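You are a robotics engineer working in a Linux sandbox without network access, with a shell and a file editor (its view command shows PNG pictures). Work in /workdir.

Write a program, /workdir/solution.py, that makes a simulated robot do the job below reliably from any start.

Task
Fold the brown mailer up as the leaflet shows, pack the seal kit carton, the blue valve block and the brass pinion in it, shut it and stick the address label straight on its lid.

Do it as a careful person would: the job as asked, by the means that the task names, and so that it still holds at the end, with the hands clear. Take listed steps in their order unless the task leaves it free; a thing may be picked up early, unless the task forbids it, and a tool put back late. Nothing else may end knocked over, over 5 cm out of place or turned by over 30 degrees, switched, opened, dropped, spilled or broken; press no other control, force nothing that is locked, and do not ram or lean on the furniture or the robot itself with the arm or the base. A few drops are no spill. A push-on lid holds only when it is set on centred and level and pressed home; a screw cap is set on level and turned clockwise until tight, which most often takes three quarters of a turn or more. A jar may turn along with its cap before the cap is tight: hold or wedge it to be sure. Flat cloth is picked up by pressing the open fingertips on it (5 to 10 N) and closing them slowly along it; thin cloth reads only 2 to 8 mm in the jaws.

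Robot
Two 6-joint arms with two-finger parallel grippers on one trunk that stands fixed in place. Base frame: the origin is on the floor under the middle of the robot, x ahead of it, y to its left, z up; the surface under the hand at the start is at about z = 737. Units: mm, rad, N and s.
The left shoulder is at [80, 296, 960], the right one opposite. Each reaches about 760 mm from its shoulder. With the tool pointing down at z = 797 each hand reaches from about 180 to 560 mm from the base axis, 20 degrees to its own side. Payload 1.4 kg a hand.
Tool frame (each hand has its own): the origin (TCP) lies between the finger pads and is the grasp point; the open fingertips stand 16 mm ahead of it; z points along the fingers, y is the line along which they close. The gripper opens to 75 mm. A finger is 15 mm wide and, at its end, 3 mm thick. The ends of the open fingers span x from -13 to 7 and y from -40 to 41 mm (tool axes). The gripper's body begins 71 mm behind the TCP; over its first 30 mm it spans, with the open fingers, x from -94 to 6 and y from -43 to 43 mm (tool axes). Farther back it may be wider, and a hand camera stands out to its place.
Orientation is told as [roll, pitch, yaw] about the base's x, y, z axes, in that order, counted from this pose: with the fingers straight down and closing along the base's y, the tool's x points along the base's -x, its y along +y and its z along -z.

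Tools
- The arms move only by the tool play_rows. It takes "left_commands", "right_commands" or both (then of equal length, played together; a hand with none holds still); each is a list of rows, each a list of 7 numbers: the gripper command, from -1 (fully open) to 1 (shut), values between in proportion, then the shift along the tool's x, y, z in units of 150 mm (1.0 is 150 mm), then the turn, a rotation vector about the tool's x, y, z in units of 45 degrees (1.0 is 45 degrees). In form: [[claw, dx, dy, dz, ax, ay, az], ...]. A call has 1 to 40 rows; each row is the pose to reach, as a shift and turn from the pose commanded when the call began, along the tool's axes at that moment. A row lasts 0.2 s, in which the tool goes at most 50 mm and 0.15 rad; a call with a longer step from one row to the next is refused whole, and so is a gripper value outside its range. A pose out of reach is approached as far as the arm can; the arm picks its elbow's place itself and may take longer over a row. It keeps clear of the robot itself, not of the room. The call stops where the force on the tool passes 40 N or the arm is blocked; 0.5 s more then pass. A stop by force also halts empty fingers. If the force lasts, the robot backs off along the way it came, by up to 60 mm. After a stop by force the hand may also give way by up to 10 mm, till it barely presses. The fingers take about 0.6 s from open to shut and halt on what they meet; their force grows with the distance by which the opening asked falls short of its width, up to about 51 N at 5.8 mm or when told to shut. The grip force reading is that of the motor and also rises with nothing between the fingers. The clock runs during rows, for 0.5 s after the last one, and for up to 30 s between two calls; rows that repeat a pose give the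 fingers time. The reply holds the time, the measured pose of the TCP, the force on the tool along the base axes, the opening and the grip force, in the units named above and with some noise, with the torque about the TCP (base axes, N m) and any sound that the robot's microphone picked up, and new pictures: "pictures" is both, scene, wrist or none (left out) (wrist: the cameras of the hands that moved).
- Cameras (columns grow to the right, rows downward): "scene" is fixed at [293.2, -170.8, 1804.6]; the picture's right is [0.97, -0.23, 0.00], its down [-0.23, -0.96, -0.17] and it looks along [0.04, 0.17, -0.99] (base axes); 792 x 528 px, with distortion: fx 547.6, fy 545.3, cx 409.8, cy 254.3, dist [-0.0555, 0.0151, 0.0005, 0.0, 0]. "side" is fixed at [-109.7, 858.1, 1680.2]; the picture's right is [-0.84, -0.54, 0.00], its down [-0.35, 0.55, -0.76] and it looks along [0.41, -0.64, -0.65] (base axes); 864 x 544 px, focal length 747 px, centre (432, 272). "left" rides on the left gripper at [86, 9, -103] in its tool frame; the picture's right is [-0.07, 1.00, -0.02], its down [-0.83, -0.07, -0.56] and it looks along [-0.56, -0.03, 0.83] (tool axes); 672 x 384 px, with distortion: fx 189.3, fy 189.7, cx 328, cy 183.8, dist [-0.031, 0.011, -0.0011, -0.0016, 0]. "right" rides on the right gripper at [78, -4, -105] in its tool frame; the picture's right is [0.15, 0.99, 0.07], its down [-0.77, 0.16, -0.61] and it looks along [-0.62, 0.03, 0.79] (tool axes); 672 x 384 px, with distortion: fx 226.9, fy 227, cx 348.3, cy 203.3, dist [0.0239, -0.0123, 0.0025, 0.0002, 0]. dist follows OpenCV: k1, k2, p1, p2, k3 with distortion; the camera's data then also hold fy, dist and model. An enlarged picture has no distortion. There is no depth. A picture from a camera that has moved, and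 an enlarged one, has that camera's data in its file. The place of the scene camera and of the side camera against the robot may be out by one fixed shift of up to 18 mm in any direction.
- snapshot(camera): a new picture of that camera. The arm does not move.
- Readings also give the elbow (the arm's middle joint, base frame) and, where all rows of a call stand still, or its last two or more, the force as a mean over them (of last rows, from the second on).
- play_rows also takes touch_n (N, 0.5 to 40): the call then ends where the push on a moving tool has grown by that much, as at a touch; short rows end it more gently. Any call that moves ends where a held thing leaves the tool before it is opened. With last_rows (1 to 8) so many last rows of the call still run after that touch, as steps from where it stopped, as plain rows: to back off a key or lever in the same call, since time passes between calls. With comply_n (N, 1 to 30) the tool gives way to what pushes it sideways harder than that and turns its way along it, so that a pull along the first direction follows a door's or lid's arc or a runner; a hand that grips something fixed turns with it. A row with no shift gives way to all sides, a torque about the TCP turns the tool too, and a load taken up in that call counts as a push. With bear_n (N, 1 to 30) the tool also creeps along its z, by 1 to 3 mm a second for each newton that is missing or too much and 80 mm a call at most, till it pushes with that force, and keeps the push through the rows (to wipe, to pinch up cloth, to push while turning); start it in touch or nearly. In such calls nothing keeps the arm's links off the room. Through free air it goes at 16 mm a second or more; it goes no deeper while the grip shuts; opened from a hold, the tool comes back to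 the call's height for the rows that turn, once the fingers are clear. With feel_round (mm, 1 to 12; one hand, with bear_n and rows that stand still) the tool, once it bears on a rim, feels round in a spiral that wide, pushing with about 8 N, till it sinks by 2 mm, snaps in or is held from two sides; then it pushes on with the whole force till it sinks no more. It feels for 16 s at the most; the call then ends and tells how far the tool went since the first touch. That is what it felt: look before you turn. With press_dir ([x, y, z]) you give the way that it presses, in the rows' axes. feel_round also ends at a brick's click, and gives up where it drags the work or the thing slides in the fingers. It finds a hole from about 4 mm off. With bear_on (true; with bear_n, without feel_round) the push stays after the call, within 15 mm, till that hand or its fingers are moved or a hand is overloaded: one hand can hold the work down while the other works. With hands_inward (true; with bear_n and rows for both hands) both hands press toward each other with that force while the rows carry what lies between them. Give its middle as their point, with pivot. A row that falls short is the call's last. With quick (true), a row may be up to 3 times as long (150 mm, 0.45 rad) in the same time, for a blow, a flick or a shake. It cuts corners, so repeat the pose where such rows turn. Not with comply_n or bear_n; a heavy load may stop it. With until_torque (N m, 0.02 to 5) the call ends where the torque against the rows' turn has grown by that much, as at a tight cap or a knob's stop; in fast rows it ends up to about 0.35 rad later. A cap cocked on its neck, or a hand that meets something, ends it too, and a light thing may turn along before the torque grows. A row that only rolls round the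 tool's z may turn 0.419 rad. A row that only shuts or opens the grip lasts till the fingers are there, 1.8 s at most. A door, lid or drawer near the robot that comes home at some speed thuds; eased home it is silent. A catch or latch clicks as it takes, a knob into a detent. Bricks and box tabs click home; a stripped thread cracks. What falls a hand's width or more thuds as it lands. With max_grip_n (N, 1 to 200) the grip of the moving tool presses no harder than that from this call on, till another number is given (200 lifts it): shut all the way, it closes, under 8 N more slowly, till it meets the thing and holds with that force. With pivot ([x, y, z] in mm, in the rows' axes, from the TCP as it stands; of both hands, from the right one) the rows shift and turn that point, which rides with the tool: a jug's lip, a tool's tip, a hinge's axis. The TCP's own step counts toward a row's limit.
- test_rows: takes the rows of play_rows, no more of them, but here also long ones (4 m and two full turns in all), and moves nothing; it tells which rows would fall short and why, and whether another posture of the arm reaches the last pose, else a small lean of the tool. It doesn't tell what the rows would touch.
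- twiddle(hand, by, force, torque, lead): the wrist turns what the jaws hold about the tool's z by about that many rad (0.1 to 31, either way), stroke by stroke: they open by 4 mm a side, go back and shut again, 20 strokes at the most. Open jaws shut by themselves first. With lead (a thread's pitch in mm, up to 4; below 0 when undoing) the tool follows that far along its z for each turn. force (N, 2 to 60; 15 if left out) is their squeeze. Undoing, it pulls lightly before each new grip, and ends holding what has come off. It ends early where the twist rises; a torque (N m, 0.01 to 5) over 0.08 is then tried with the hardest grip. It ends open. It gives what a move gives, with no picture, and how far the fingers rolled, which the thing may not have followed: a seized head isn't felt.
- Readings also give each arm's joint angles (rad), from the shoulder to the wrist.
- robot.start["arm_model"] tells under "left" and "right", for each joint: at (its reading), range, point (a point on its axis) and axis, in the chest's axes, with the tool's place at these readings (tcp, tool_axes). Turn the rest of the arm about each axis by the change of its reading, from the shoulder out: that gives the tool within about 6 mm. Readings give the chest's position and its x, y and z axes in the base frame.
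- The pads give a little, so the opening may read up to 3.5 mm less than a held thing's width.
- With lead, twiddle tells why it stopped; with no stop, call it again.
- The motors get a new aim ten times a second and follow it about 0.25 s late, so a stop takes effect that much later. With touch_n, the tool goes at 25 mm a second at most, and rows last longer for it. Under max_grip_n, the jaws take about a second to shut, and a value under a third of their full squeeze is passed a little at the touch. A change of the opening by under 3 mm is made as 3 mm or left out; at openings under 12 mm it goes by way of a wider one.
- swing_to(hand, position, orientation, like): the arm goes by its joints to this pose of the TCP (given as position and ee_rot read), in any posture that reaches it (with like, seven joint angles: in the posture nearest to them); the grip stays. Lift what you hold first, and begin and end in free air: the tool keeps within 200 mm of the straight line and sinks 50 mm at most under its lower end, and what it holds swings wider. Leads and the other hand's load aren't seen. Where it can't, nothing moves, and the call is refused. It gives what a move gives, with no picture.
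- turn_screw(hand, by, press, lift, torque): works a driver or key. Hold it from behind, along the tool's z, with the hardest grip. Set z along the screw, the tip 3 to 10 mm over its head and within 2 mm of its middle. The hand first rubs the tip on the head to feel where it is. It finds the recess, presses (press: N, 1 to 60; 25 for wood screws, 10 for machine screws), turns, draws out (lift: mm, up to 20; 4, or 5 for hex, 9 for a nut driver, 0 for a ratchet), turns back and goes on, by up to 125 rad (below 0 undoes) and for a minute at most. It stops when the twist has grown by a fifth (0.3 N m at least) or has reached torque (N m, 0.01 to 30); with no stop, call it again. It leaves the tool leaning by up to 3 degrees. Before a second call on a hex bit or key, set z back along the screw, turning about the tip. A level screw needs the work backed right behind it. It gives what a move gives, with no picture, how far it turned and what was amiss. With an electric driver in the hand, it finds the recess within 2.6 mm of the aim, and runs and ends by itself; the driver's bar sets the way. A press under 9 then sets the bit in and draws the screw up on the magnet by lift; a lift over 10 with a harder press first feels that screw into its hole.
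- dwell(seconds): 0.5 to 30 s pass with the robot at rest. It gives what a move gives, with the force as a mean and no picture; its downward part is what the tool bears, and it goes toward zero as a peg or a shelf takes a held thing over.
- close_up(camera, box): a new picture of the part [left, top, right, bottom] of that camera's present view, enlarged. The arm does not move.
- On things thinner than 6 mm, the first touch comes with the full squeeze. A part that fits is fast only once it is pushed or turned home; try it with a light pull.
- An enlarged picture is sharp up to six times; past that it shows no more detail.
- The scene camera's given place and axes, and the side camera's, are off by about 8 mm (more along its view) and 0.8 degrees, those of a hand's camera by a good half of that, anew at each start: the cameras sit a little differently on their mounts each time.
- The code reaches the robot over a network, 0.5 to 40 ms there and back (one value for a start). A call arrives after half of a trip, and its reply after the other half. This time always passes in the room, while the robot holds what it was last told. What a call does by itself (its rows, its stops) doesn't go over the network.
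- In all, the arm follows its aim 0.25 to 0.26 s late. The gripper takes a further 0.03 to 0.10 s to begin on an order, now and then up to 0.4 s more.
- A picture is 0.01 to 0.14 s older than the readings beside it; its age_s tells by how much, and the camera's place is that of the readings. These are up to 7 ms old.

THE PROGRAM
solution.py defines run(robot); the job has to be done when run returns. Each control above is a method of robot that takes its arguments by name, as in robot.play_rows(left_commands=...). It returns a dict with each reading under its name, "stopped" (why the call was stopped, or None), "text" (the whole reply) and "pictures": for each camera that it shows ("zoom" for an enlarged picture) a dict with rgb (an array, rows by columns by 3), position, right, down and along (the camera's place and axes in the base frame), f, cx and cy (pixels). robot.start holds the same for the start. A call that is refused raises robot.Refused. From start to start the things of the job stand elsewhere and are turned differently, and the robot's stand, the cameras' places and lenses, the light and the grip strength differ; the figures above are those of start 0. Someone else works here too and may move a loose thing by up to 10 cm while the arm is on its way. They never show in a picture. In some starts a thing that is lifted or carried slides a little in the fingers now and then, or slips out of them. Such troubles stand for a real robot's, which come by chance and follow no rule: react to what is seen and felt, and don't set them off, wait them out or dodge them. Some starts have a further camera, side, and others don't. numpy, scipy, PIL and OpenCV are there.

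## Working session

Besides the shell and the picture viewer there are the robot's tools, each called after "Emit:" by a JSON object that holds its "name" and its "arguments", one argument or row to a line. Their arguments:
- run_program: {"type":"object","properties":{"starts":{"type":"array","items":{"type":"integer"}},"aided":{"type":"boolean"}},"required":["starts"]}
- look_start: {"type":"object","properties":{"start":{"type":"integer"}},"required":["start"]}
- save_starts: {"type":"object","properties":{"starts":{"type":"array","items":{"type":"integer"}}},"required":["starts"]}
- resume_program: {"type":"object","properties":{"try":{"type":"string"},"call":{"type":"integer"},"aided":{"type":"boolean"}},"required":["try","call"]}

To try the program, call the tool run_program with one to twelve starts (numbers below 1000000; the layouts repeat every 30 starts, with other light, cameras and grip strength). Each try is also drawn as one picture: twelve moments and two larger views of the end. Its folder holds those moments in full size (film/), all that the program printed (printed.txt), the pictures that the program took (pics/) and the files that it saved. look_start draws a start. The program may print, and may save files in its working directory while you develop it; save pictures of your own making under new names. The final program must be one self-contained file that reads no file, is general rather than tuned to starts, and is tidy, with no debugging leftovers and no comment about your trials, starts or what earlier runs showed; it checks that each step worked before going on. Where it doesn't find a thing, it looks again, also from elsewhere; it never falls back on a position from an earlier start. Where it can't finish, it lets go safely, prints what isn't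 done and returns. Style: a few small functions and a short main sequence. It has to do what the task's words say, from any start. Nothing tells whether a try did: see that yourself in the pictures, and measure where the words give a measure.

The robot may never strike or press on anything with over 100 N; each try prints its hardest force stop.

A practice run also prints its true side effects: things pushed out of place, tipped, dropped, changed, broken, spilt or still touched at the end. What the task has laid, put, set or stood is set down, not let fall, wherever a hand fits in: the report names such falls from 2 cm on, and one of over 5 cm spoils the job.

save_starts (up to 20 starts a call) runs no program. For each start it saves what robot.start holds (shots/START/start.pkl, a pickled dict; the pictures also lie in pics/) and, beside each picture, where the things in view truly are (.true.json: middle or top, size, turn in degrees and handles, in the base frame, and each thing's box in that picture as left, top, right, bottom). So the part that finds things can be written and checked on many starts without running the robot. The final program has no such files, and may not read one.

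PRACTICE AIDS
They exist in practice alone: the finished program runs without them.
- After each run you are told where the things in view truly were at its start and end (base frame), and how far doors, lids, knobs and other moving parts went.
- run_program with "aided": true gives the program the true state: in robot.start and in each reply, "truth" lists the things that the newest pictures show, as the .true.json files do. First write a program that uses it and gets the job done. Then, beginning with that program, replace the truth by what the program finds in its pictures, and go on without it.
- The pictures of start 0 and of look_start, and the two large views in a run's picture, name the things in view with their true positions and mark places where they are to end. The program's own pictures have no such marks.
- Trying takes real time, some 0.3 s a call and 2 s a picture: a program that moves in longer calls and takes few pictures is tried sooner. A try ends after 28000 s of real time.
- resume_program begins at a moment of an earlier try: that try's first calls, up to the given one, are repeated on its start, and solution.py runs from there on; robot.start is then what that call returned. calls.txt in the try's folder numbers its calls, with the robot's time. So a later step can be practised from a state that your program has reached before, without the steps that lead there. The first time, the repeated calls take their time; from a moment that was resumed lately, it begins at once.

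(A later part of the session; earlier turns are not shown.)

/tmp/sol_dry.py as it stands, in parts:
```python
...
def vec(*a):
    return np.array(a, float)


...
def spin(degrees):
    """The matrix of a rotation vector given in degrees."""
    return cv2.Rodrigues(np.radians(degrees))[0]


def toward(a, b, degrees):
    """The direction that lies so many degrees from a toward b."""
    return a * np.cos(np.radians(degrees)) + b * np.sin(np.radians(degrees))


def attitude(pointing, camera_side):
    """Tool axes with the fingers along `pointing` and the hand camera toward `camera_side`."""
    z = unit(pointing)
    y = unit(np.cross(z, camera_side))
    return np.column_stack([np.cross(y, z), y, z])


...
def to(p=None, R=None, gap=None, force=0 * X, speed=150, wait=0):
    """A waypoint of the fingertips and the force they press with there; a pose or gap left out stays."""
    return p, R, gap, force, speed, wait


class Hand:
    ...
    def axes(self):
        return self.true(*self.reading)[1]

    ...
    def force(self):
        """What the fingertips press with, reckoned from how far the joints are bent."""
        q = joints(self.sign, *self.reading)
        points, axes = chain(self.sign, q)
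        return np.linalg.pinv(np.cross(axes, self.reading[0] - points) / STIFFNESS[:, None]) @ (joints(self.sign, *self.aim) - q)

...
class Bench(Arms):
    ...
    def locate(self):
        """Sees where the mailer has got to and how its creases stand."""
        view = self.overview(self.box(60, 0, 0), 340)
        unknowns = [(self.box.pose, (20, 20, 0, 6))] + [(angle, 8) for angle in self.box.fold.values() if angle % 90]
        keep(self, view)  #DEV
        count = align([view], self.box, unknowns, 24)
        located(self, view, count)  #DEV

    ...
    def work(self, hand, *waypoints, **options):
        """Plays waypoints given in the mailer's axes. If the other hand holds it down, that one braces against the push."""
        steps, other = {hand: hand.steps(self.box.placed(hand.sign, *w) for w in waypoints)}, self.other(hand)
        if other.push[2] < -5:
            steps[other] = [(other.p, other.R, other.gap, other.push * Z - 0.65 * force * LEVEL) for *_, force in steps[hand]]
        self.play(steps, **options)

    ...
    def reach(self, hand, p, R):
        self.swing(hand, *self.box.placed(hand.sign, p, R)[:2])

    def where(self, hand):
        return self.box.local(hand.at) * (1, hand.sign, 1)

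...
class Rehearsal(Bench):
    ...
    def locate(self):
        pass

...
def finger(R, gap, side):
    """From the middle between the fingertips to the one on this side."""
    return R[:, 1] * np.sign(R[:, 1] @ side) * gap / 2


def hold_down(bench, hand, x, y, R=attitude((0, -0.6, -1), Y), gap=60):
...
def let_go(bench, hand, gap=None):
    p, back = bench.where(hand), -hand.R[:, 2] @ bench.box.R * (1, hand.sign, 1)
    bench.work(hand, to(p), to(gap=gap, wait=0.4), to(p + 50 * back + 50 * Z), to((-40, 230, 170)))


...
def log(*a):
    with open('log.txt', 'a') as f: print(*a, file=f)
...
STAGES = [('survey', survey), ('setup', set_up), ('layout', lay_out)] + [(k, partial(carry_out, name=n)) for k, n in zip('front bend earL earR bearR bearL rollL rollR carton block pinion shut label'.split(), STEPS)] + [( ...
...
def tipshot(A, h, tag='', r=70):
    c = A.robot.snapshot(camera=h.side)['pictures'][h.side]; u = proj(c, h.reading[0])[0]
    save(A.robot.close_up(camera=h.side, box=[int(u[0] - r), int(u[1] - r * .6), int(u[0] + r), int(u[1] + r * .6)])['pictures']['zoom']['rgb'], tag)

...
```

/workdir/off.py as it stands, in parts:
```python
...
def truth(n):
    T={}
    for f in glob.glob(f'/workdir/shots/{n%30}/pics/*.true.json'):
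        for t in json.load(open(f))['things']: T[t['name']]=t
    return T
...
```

View /workdir/pics/m.png

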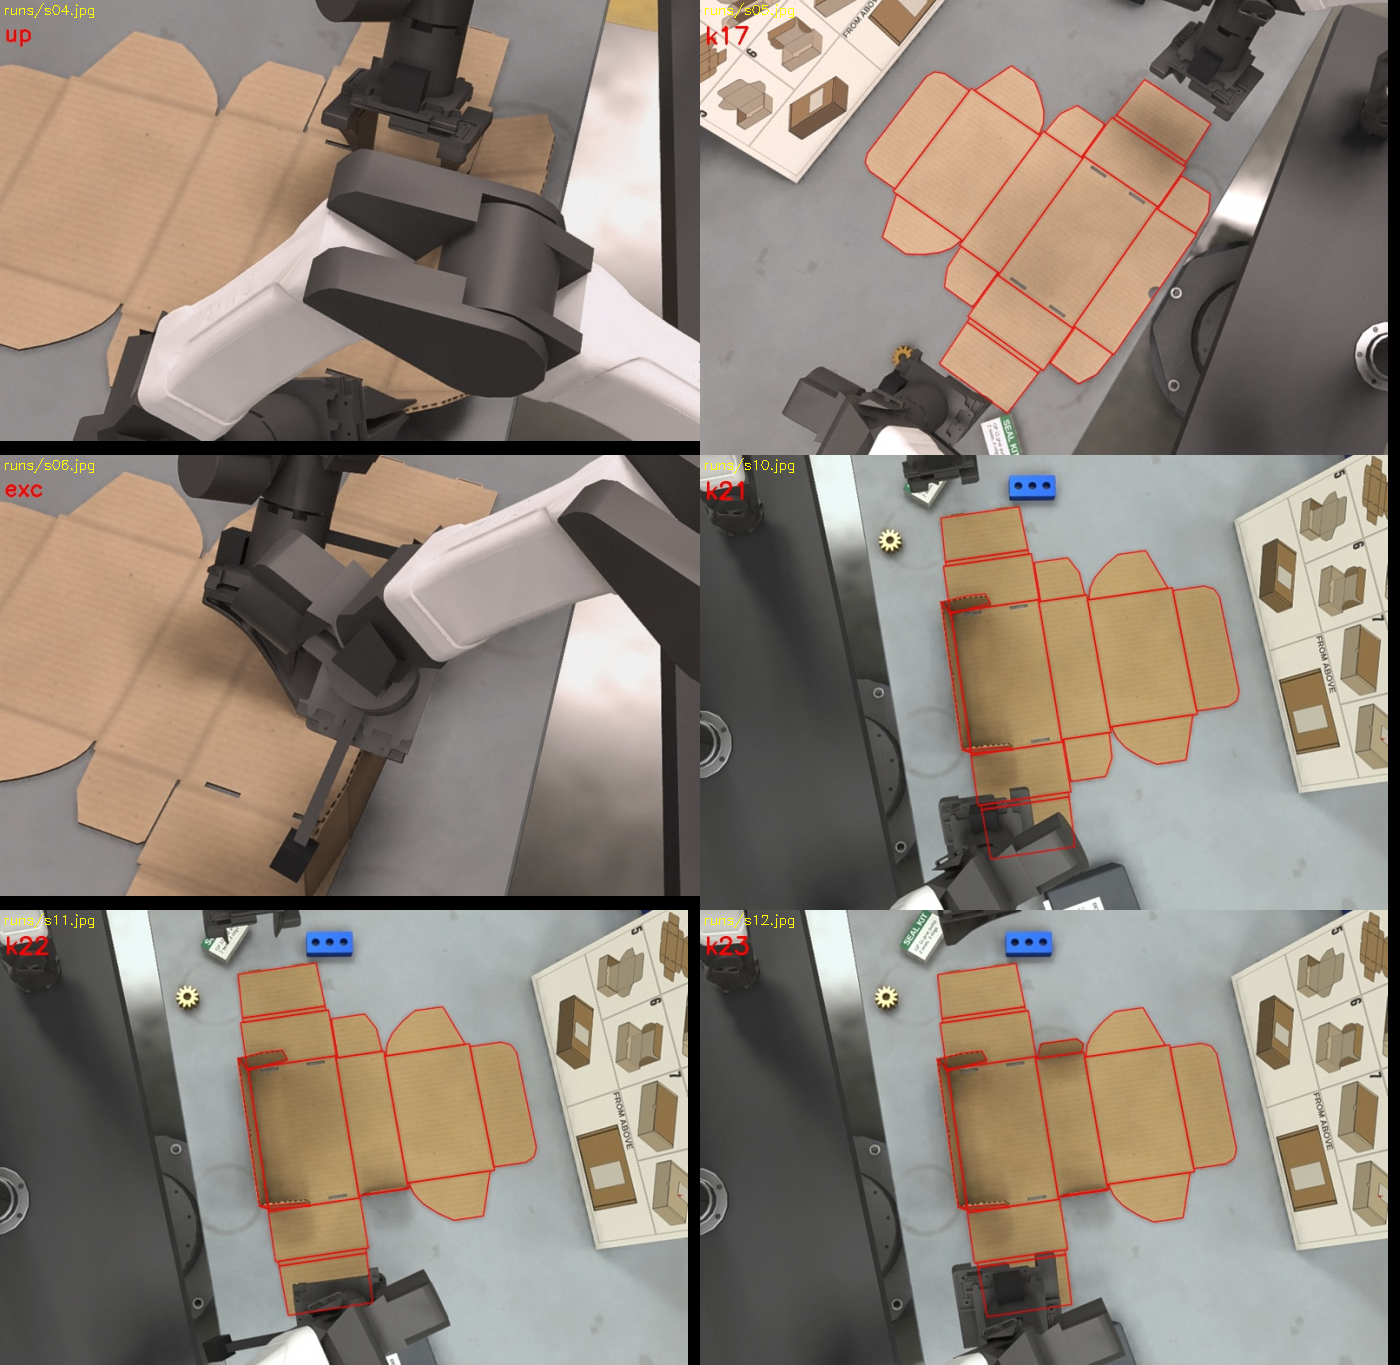

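```bash
cd /workdir && cat > exp/a.py <<'E'

def sweep(bench):
    bench.locate()
    hand=bench.left; hold_down(bench, bench.right, -25, 70)
    crease,out,length=vec(-95,105,0),Y,61.6
    bench.reach(hand,vec(-95,150,110),attitude((0.05, -0.2, -1), -X))
    for tilt,down,lat in (.2,0,7),(.2,2,7),(.2,4,7),(.2,6,7),(.2,2,10),(.2,4,10),(.2,6,10),(.3,2,7),(.3,4,7),(.3,4,10),(.45,4,8):
        R=attitude((0.05, -tilt, -1), -X); pivot = crease - finger(R, 50, out); beside = pivot + (length + 8) * out
        bench.work(hand, to(beside + 25 * Z, R, 50), to(beside - 3 * Z, speed=60), to(force=-6 * Z))
        z=(bench.where(hand)-beside)*Z; F0=hand.force@bench.box.R
        bench.work(hand, to(pivot + length * out + z, force=-lat * out - down * Z, speed=30))
        p=bench.where(hand)-pivot; F=hand.force@bench.box.R; l=min(length,p@out); ax=hand.axes[:,2]@bench.box.R
        if down==4: tipshot(bench,hand,str((tilt,down,lat)),90)
        bench.work(hand, *(to(pivot + l * toward(out, Z, a), force=-7 * toward(out, Z, a - 20), speed=80) for a in (6,10)))
        log(tilt,down,lat,'z',z[2].round(1),F0,'edge',p,F,ax.round(2).tolist(),'->',hand.force@bench.box.R,TRUTH['brown mailer left front ear']['now'])
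        bench.work(hand,to(bench.where(hand)),to(beside+20*Z))
STAGES[3]=('front',sweep)
E
./mk exp/a.py from=065_start1:front stop=bend
```

```text
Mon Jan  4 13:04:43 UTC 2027
resume 065_start1 call 168
```

Emit:
{"name": "resume_program", "arguments": {
  "try": "065_start1",
  "call": 168,
  "aided": true
}}

```text
start 1: the program ran to its end; ended at 248 s after 58 calls; force stops 0; side effects: sp box is still touched; picture: runs/066_start1/film.png
truly, at the start (base frame, mm): brown mailer middle [401.0, -76.0, 737.0], turned -76.0 degrees; seal kit carton middle [638.0, 225.0, 744.0], turned 157.0 degrees; brown mailer inside top [405.0, -75.0, 739.0], turned -76.0 degrees; blue valve block middle [576.0, 176.0, 744.0], turned -9.0 degrees; brass pinion middle [431.0, 216.0, 744.0], turned -165.0 degrees; address label middle [404.0, -449.0, 811.0], turned -86.0 degrees; brown mailer front wall middle [302.0, -100.0, 737.0], turned to 0.0 degrees (shut 90.0, open 0.0); brown mailer right front ear middle [335.0, -231.0, 737.0], turned to -0.0 degrees (shut 90.0, open 0.0); brown mailer right outer wall middle [436.0, -217.0, 737.0], turned to -0.0 degrees (shut 90.0, open 0.0); brown mailer left front ear middle [270.0, 31.0, 737.0], turned to -0.0 degrees (shut 90.0, open 0.0); brown mailer right wall top middle [445.0, -255.0, 737.0], turned to 0.0 degrees (shut 90.0, open 0.0); brown mailer left outer wall middle [367.0, 65.0, 737.0], turned to 0.0 degrees (shut 90.0, open 0.0); brown mailer back wall middle [502.0, -51.0, 737.0], turned to -0.0 degrees (shut 90.0, open 0.0); brown mailer right inner wall middle [455.0, -294.0, 737.0], turned to 0.0 degrees (shut 90.0, open 0.0); brown mailer right back ear middle [532.0, -183.0,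 737.0], turned to 0.0 degrees (shut 90.0, open 0.0); brown mailer left wall top middle [357.0, 104.0, 737.0], turned to 0.0 degrees (shut 90.0, open 0.0)
truly, at the end (base frame, mm): brown mailer middle [368.0, 12.0, 737.0], turned -93.0 degrees; seal kit carton middle [638.0, 225.0, 744.0], turned 157.0 degrees; brown mailer inside top [372.0, 11.0, 739.0], turned -93.0 degrees; blue valve block middle [576.0, 178.0, 744.0], turned -5.0 degrees; brass pinion middle [470.0, 230.0, 744.0], turned 162.0 degrees; address label middle [404.0, -449.0, 811.0], turned -86.0 degrees; brown mailer left front ear middle [274.0, 152.0, 737.0], turned to -0.0 degrees (shut 90.0, open 0.0); brown mailer right outer wall middle [359.0, -133.0, 737.0], turned to 0.0 degrees (shut 90.0, open 0.0); brown mailer right front ear middle [258.0, -117.0, 737.0], turned to 0.0 degrees (shut 90.0, open 0.0); brown mailer left outer wall middle [376.0, 156.0, 737.0], turned to 0.0 degrees (shut 90.0, open 0.0); brown mailer left wall top middle [379.0, 196.0, 737.0], turned to 0.1 degrees (shut 90.0, open 0.0); brown mailer right wall top middle [357.0, -173.0, 737.0], turned to 0.2 degrees (shut 90.0, open 0.0); brown mailer front wall middle [265.0, 18.0, 737.0], turned to 0.0 degrees (shut 90.0, open 0.0); brown mailer left inner wall middle [381.0, 235.0, 738.0], turned to 0.1 degrees (shut 90.0, open 0.0); brown mailer right back ear middle [461.0, -129.0, 737.0], turned to 0.0 degrees (shut 90.0, open 0.0); brown mailer right inner wall middle [355.0, -212.0, 738.0], turned to 0.1 degrees (shut 90.0, open 0.0)
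truly, parts that move: brown mailer front wall turns from 90 (shut) to 0 (open) degrees: 0 at the start, 0 to 0 on the way, 0 at the end; brown mailer right front ear turns from 90 (shut) to 0 (open) degrees: -0 at the start, -0 to -0 on the way, 0 at the end; brown mailer right outer wall turns from 90 (shut) to 0 (open) degrees: -0 at the start, -0 to -0 on the way, 0 at the end; brown mailer left front ear turns from 90 (shut) to 0 (open) degrees: -0 at the start, -0 to 10.5 on the way, -0 at the end; brown mailer right wall top turns from 90 (shut) to 0 (open) degrees: 0 at the start, 0 to 0.2 on the way, 0.2 at the end; brown mailer left outer wall turns from 90 (shut) to 0 (open) degrees: 0 at the start, 0 to 0 on the way, 0 at the end; brown mailer back wall turns from 90 (shut) to 0 (open) degrees: -0 at the start, -0 to -0 on the way, -0 at the end; brown mailer right inner wall turns from 90 (shut) to 0 (open) degrees: 0 at the start, 0 to 0.1 on the way, 0.1 at the end
```

```bash
cd /workdir && ./last 1 3 450
```

```text
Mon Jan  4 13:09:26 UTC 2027
== runs/066_start1
== front call 168
  loc k1 n442 [370.  12.  -6.] err [-0.  -0.5 -0.2]
[hold] 194 l=(-422,490,222 e 1,-1,-0 w75 F0.1,-0.2,-0.2 N0) r=(-30,-72,1 e 5,2,2 w60 F1.4,0.9,-17.7 N14) box=371,13,737,-5,0
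0.2 0 7 z -2.9 [-0.2 -1.1 -6.7] edge [ 1.4 56.3 -0.4] [ 0.2 -5.8 -1.3] [0.05, -0.23, -0.97] -> [ 0.3 -6.7  0.6] 10.5
0.2 2 7 z -2.9 [-0.2 -1.  -6.4] edge [ 1.7 56.6 -1. ] [ 0.1 -6.  -2.7] [0.05, -0.23, -0.97] -> [ 0.3 -0.3  2.1] -0.0
0.2 4 7 z -2.8 [-0.2 -1.  -6.3] edge [ 0.5 56.  -1.3] [ 0.2 -6.1 -4.1] [0.05, -0.22, -0.97] -> [ 0.4 -6.3  0.9] 10.4
0.2 6 7 z -3.0 [-0.1 -0.8 -5.9] edge [-1.4 55.9 -1.4] [ 0.2 -6.2 -6. ] [0.05, -0.22, -0.97] -> [ 0.7 -6.   1.2] 10.4
0.2 2 10 z -2.9 [-0.2 -0.7 -6.2] edge [ 1.6 53.4  0.7] [ 0.2 -8.4 -3.4] [0.05, -0.25, -0.97] -> [ 0.2 -0.9  1.5] 0.5
0.2 4 10 z -2.9 [-0.2 -0.8 -6.1] edge [-0.3 52.9 -0.6] [ 0.2 -8.2 -3.7] [0.05, -0.24, -0.97] -> [ 0.2 -6.3  1.8] 9.4
0.2 6 10 z -3.3 [-0.2 -1.  -5.9] edge [-0.2 52.3 -1.1] [ 0.1 -8.3 -5.4] [0.05, -0.24, -0.97] -> [ 0.2 -6.5  1.3] 9.8
0.3 2 7 z -2.8 [-0.2 -1.  -6.4] edge [ 0.8 52.6  1.8] [ 0.2 -5.6 -3.8] [0.05, -0.33, -0.94] -> [ 0.6 -0.9  2.1] 0.9
0.3 4 7 z -2.9 [-0.2 -1.  -6.3] edge [ 0.8 53.1 -0.1] [-0.  -5.3 -3.6] [0.05, -0.32, -0.95] -> [ 0.7 -0.3  2.1] 0.7
0.3 4 10 z -2.7 [-0.1 -1.2 -6.5] edge [-1.7 52.4 -0.6] [ 0.5 -7.7 -3.4] [0.04, -0.33, -0.94] -> [ 0.4 -0.2  2.1] 0.9
0.45 4 8 z -2.7 [-0.2 -0.9 -6.2] edge [ 0.6 52.1  2. ] [ 0.3 -6.4 -4.7] [0.04, -0.45, -0.89] -> [ 0.3 -0.4  1. ] -0.0
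[front done] 248 l=(-92,150,29 e -3,1,1 w50 F-0.1,0.8,1.4 N3) box=368,12,737,-3,0 block=189,183,8,0,0
== bend call 226
```

View /workdir/pics/m.png

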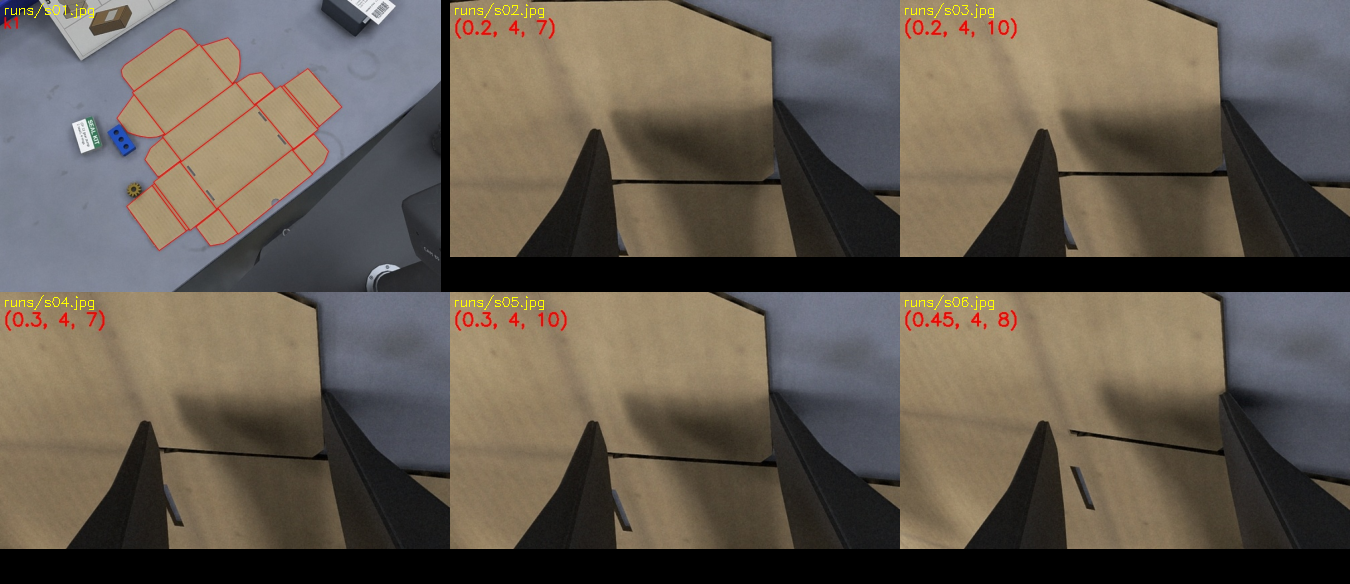

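```bash
cd /workdir && cat > exp/a.py <<'E'

def sweep(bench):
    bench.locate()
    hand=bench.left
    def trial(crease,out,length,R,down,lat,angles,name,tag,lead=20,turn=0):
        pivot = crease - finger(R, 70, out); beside = pivot + (length + 8) * out
        bench.work(hand, to(beside + 25 * Z, R, 70), to(beside - 3 * Z, speed=60), to(force=-5 * Z))
        z=(bench.where(hand)-beside)*Z
        bench.work(hand, to(pivot + length * out + z, force=-lat * out - down * Z, speed=30))
        p=bench.where(hand)-pivot; F=hand.force@bench.box.R; l=min(length,p@out); ax=hand.axes[:,2]@bench.box.R
        Rs=lambda a:spin(turn*a*np.cross(out,Z))@R
        bench.work(hand, *(to(crease - finger(Rs(a), 70, out) + l * toward(out, Z, a), Rs(a), force=-lat * toward(out, Z, a - lead), speed=80) for a in angles))
        log(tag,down,lat,'z',z[2].round(1),'edge',p,F,ax.round(2).tolist(),'->',hand.force@bench.box.R,TRUTH['brown mailer '+name]['now'])
        bench.work(hand,to(bench.where(hand)),to(beside+30*Z+10*out))
    hold_down(bench, bench.right, -25, 55)
    bench.reach(hand,vec(-95,150,110),attitude((0.05, -0.2, -1), -X))
    for tilt,lean,down,lat in (.15,.05,2,7),(.15,.05,4,5),(.1,.05,2,7),(.1,.05,4,7),(.1,0,3,5),(.1,.15,3,7),(.05,.05,3,7),(.02,.05,3,7):
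        trial(vec(-95,105,0),Y,61.6,attitude((lean, -tilt, -1), -X),down,lat,(6,10),'left front ear',(tilt,lean))
    let_go(bench,hand); let_go(bench,bench.right); bench.locate()
    hold_down(bench, bench.right, 25, -10, attitude((0, -0.8, -1), -X), 0)
    bench.reach(hand,vec(-110,55,110),attitude((0.1, -0.2, -1), Y))
    for tilt,lean,lat,lead,turn in (.05,.1,9,20,0),(.05,.1,12,15,0),(.05,.1,12,15,1):
        trial(vec(-66.5,55,0),-X,71.9,attitude((tilt, -lean, -1), Y),3,lat,(6,12,18,24,30),'front wall',(tilt,lean,turn),lead,turn)
STAGES[3]=('front',sweep)
E
./mk exp/a.py from=065_start1:front stop=bend
```

```text
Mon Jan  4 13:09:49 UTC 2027
resume 065_start1 call 168
```

Emit:
{"name": "resume_program", "arguments": {
  "try": "065_start1",
  "call": 168,
  "aided": true
}}

```text
start 1: the program ran to its end; ended at 265 s after 54 calls; force stops 0; side effects: sp box is still touched; picture: runs/067_start1/film.png
truly, at the start (base frame, mm): brown mailer middle [401.0, -76.0, 737.0], turned -76.0 degrees; seal kit carton middle [638.0, 225.0, 744.0], turned 157.0 degrees; brown mailer inside top [405.0, -75.0, 739.0], turned -76.0 degrees; blue valve block middle [576.0, 176.0, 744.0], turned -9.0 degrees; brass pinion middle [431.0, 216.0, 744.0], turned -165.0 degrees; address label middle [404.0, -449.0, 811.0], turned -86.0 degrees; brown mailer front wall middle [302.0, -100.0, 737.0], turned to 0.0 degrees (shut 90.0, open 0.0); brown mailer right front ear middle [335.0, -231.0, 737.0], turned to -0.0 degrees (shut 90.0, open 0.0); brown mailer right outer wall middle [436.0, -217.0, 737.0], turned to -0.0 degrees (shut 90.0, open 0.0); brown mailer left front ear middle [270.0, 31.0, 737.0], turned to -0.0 degrees (shut 90.0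, open 0.0); brown mailer right wall top middle [445.0, -255.0, 737.0], turned to 0.0 degrees (shut 90.0, open 0.0); brown mailer left outer wall middle [367.0, 65.0, 737.0], turned to 0.0 degrees (shut 90.0, open 0.0); brown mailer back wall middle [502.0, -51.0, 737.0], turned to -0.0 degrees (shut 90.0, open 0.0); brown mailer right inner wall middle [455.0, -294.0, 737.0], turned to 0.0 degrees (shut 90.0, open 0.0); brown mailer right back ear middle [532.0, -183.0, 737.0], turned to 0.0 degrees (shut 90.0, open 0.0); brown mailer left wall top middle [357.0, 104.0, 737.0], turned to 0.0 degrees (shut 90.0, open 0.0)
truly, at the end (base frame, mm): brown mailer middle [381.0, 8.0, 737.0], turned -98.0 degrees; seal kit carton middle [638.0, 225.0, 744.0], turned 157.0 degrees; brown mailer inside top [385.0, 7.0, 739.0], turned -98.0 degrees; blue valve block middle [576.0, 177.0, 744.0], turned -8.0 degrees; brass pinion middle [491.0, 226.0, 744.0], turned 160.0 degrees; address label middle [404.0, -449.0, 811.0], turned -86.0 degrees; brown mailer front wall middle [280.0, 22.0, 738.0], turned to 1.2 degrees (shut 90.0, open 0.0); brown mailer left front ear middle [299.0, 155.0, 738.0], turned to 0.0 degrees (shut 90.0, open 0.0); brown mailer back wall middle [483.0, -7.0, 737.0], turned to 0.0 degrees (shut 90.0, open 0.0); brown mailer right outer wall middle [361.0, -136.0, 737.0], turned to 0.0 degrees (shut 90.0, open 0.0); brown mailer left outer wall middle [401.0, 151.0, 737.0], turned to 0.1 degrees (shut 90.0, open 0.0); brown mailer right back ear middle [464.0, -140.0, 737.0], turned to 0.0 degrees (shut 90.0, open 0.0); brown mailer right front ear middle [262.0, -112.0, 738.0], turned to 0.0 degrees (shut 90.0, open 0.0); brown mailer left back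 ear middle [501.0, 127.0, 737.0], turned to 0.1 degrees (shut 90.0, open 0.0); brown mailer right wall top middle [356.0, -176.0, 737.0], turned to 0.1 degrees (shut 90.0, open 0.0); brown mailer left wall top middle [407.0, 191.0, 737.0], turned to 0.1 degrees (shut 90.0, open 0.0)
truly, parts that move: brown mailer front wall turns from 90 (shut) to 0 (open) degrees: 0 at the start, 0 to 1.2 on the way, 1.2 at the end; brown mailer right front ear turns from 90 (shut) to 0 (open) degrees: -0 at the start, -0 to -0 on the way, 0 at the end; brown mailer right outer wall turns from 90 (shut) to 0 (open) degrees: -0 at the start, -0 to -0 on the way, 0 at the end; brown mailer left front ear turns from 90 (shut) to 0 (open) degrees: -0 at the start, -0 to 11.4 on the way, 0 at the end; brown mailer right wall top turns from 90 (shut) to 0 (open) degrees: 0 at the start, 0 to 0.2 on the way, 0.1 at the end; brown mailer left outer wall turns from 90 (shut) to 0 (open) degrees: 0 at the start, 0 to 0.1 on the way, 0.1 at the end; brown mailer back wall turns from 90 (shut) to 0 (open) degrees: -0 at the start, -0 to -0 on the way, 0 at the end; brown mailer right inner wall turns from 90 (shut) to 0 (open) degrees: 0 at the start, 0 to 0.1 on the way, 0.1 at the end
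```

```bash
cd /workdir && ./last 1 3 450
```

```text
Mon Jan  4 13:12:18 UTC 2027
== runs/067_start1
== front call 168
  loc k1 n439 [370.  12.  -6.] err [-0.  -0.4 -0.2]
[hold] 194 l=(-421,490,221 e 0,-1,1 w75 F0.1,-0.2,0.5 N2) r=(-29,-58,1 e 4,3,2 w60 F1.3,1.0,-17.9 N16) box=371,13,737,-5,0
(0.15, 0.05) 2 7 z -3.2 edge [ 0.8 56.9 -1.4] [ 0.1 -6.  -2.7] [0.05, -0.18, -0.98] -> [ 0.5 -6.4  0.8] 11.4
(0.15, 0.05) 4 5 z -3.3 edge [ 0.4 56.4 -1.8] [-0.  -4.4 -4. ] [0.05, -0.17, -0.98] -> [ 0.1 -4.1  2.1] 9.8
(0.1, 0.05) 2 7 z -3.4 edge [-0.2 54.6 -1.2] [ 0.3 -5.7 -2.7] [0.05, -0.13, -0.99] -> [ 0.7 -6.4  1.1] 10.5
(0.1, 0.05) 4 7 z -3.3 edge [-1.6 54.1 -1.5] [ 0.2 -5.6 -3.9] [0.05, -0.13, -0.99] -> [ 0.5 -6.4  1.8] 10.1
(0.1, 0) 3 5 z -3.7 edge [ 1.6 54.9 -2. ] [ 0.1 -3.8 -3.4] [0.0, -0.13, -0.99] -> [ 0.1 -3.7  2.4] 9.3
(0.1, 0.15) 3 7 z -2.6 edge [-1.8 53.1 -0.7] [ 0.3 -5.3 -3.1] [0.15, -0.14, -0.98] -> [ 0.  -0.9  1.1] 0.3
(0.05, 0.05) 3 7 z -3.4 edge [-1.1 52.8 -1.1] [ 0.2 -5.4 -3.5] [0.05, -0.09, -0.99] -> [ 0.5 -6.3  1.1] 11.0
(0.02, 0.05) 3 7 z -2.3 edge [ 0.7 53.1 -1.5] [ 0.3 -5.  -2.6] [0.05, -0.07, -1.0] -> [ 0.4 -6.4  1.4] 10.3
  loc k2 n401 [369.  10.  -5.] err [-0.3 -0.6 -0.1]
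[hold] 245 l=(-36,232,170 e 1,1,-0 w69 F0.1,-0.3,0.1 N2) r=(20,4,-5 e 5,6,8 w0 F1.2,0.8,-16.7 N17) box=370,11,737,-4,0
(0.05, 0.1, 0) 3 9 z -3.4 edge [-69.4  -1.2  -2.1] [ 7.9  0.  -3.1] [0.07, -0.1, -0.99] -> [0.7 0.7 0.1] 0.0
(0.05, 0.1, 0) 3 12 z -3.5 edge [-59.7  -1.2  -1.3] [ 9.8 -0.1 -2.3] [0.1, -0.1, -0.99] -> [-0.4  0.5  1.9] 0.0
(0.05, 0.1, 1) 3 12 z -3.7 edge [-55.3  -2.2  -0.5] [ 9.  -0.3 -2.1] [0.12, -0.1, -0.99] -> [  0.8  -0.8 -12. ] 1.2
[front done] 265 l=(-121,57,26 e -0,-2,6 w71 F1.1,-0.2,2.5 N6) r=(21,-0,-5 e 4,10,8 w0 F1.3,2.4,-18.9 N18) box=381,8,737,-8,0 pinion=106,224,8,164,0
== bend call 222
```

```bash
cd /workdir
python3 - <<'E'
from off import *
for n in range(30):
    T=truth(n); m=T['brown mailer']; l=T['address label']; print(n,m['centre'][:2],round((m['yaw']+270)%360-180),l['centre'][:2],round(l['yaw']+90),end=' | ' if n%3<2 else '\n')
E
```

```text
0 [382.0, 15.0] -6 [371.0, -345.0] 6 | 1 [401.0, -76.0] 14 [404.0, -449.0] 4 | 2 [339.0, 9.0] -12 [367.0, -453.0] 29
3 [394.0, -4.0] -13 [455.0, -440.0] -1 | 4 [427.0, -113.0] -22 [542.0, -454.0] -50 | 5 [429.0, -20.0] -25 [471.0, -389.0] 12
6 [317.0, 80.0] -24 [247.0, -403.0] -18 | 7 [370.0, -35.0] -10 [365.0, -475.0] -24 | 8 [347.0, 216.0] 4 [633.0, -50.0] -17
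9 [391.0, 168.0] 6 [687.0, -192.0] 45 | 10 [453.0, -72.0] 42 [619.0, -384.0] 17 | 11 [410.0, 33.0] -17 [557.0, -424.0] 4
12 [384.0, 35.0] -14 [471.0, -331.0] 5 | 13 [393.0, 132.0] -2 [695.0, -192.0] 40 | 14 [363.0, 14.0] 19 [494.0, -359.0] 38
15 [370.0, 93.0] 1 [349.0, -419.0] 19 | 16 [252.0, 132.0] 17 [348.0, -360.0] 27 | 17 [334.0, -25.0] 14 [443.0, -427.0] -11
18 [471.0, -160.0] 76 [443.0, -501.0] -42 | 19 [264.0, -83.0] -6 [385.0, -507.0] 19 | 20 [414.0, -131.0] -13 [426.0, -537.0] 2
21 [265.0, 191.0] -21 [359.0, -210.0] 6 | 22 [347.0, -32.0] 16 [533.0, -412.0] 2 | 23 [398.0, 85.0] 16 [338.0, -362.0] -37
24 [428.0, 63.0] 75 [339.0, -269.0] -6 | 25 [455.0, 52.0] 37 [424.0, -456.0] 1 | 26 [433.0, -78.0] -30 [463.0, -495.0] -24
27 [357.0, -125.0] -18 [273.0, -517.0] 4 | 28 [322.0, -18.0] -36 [338.0, -347.0] -13 | 29 [333.0, -107.0] -10 [477.0, -460.0] -39
```

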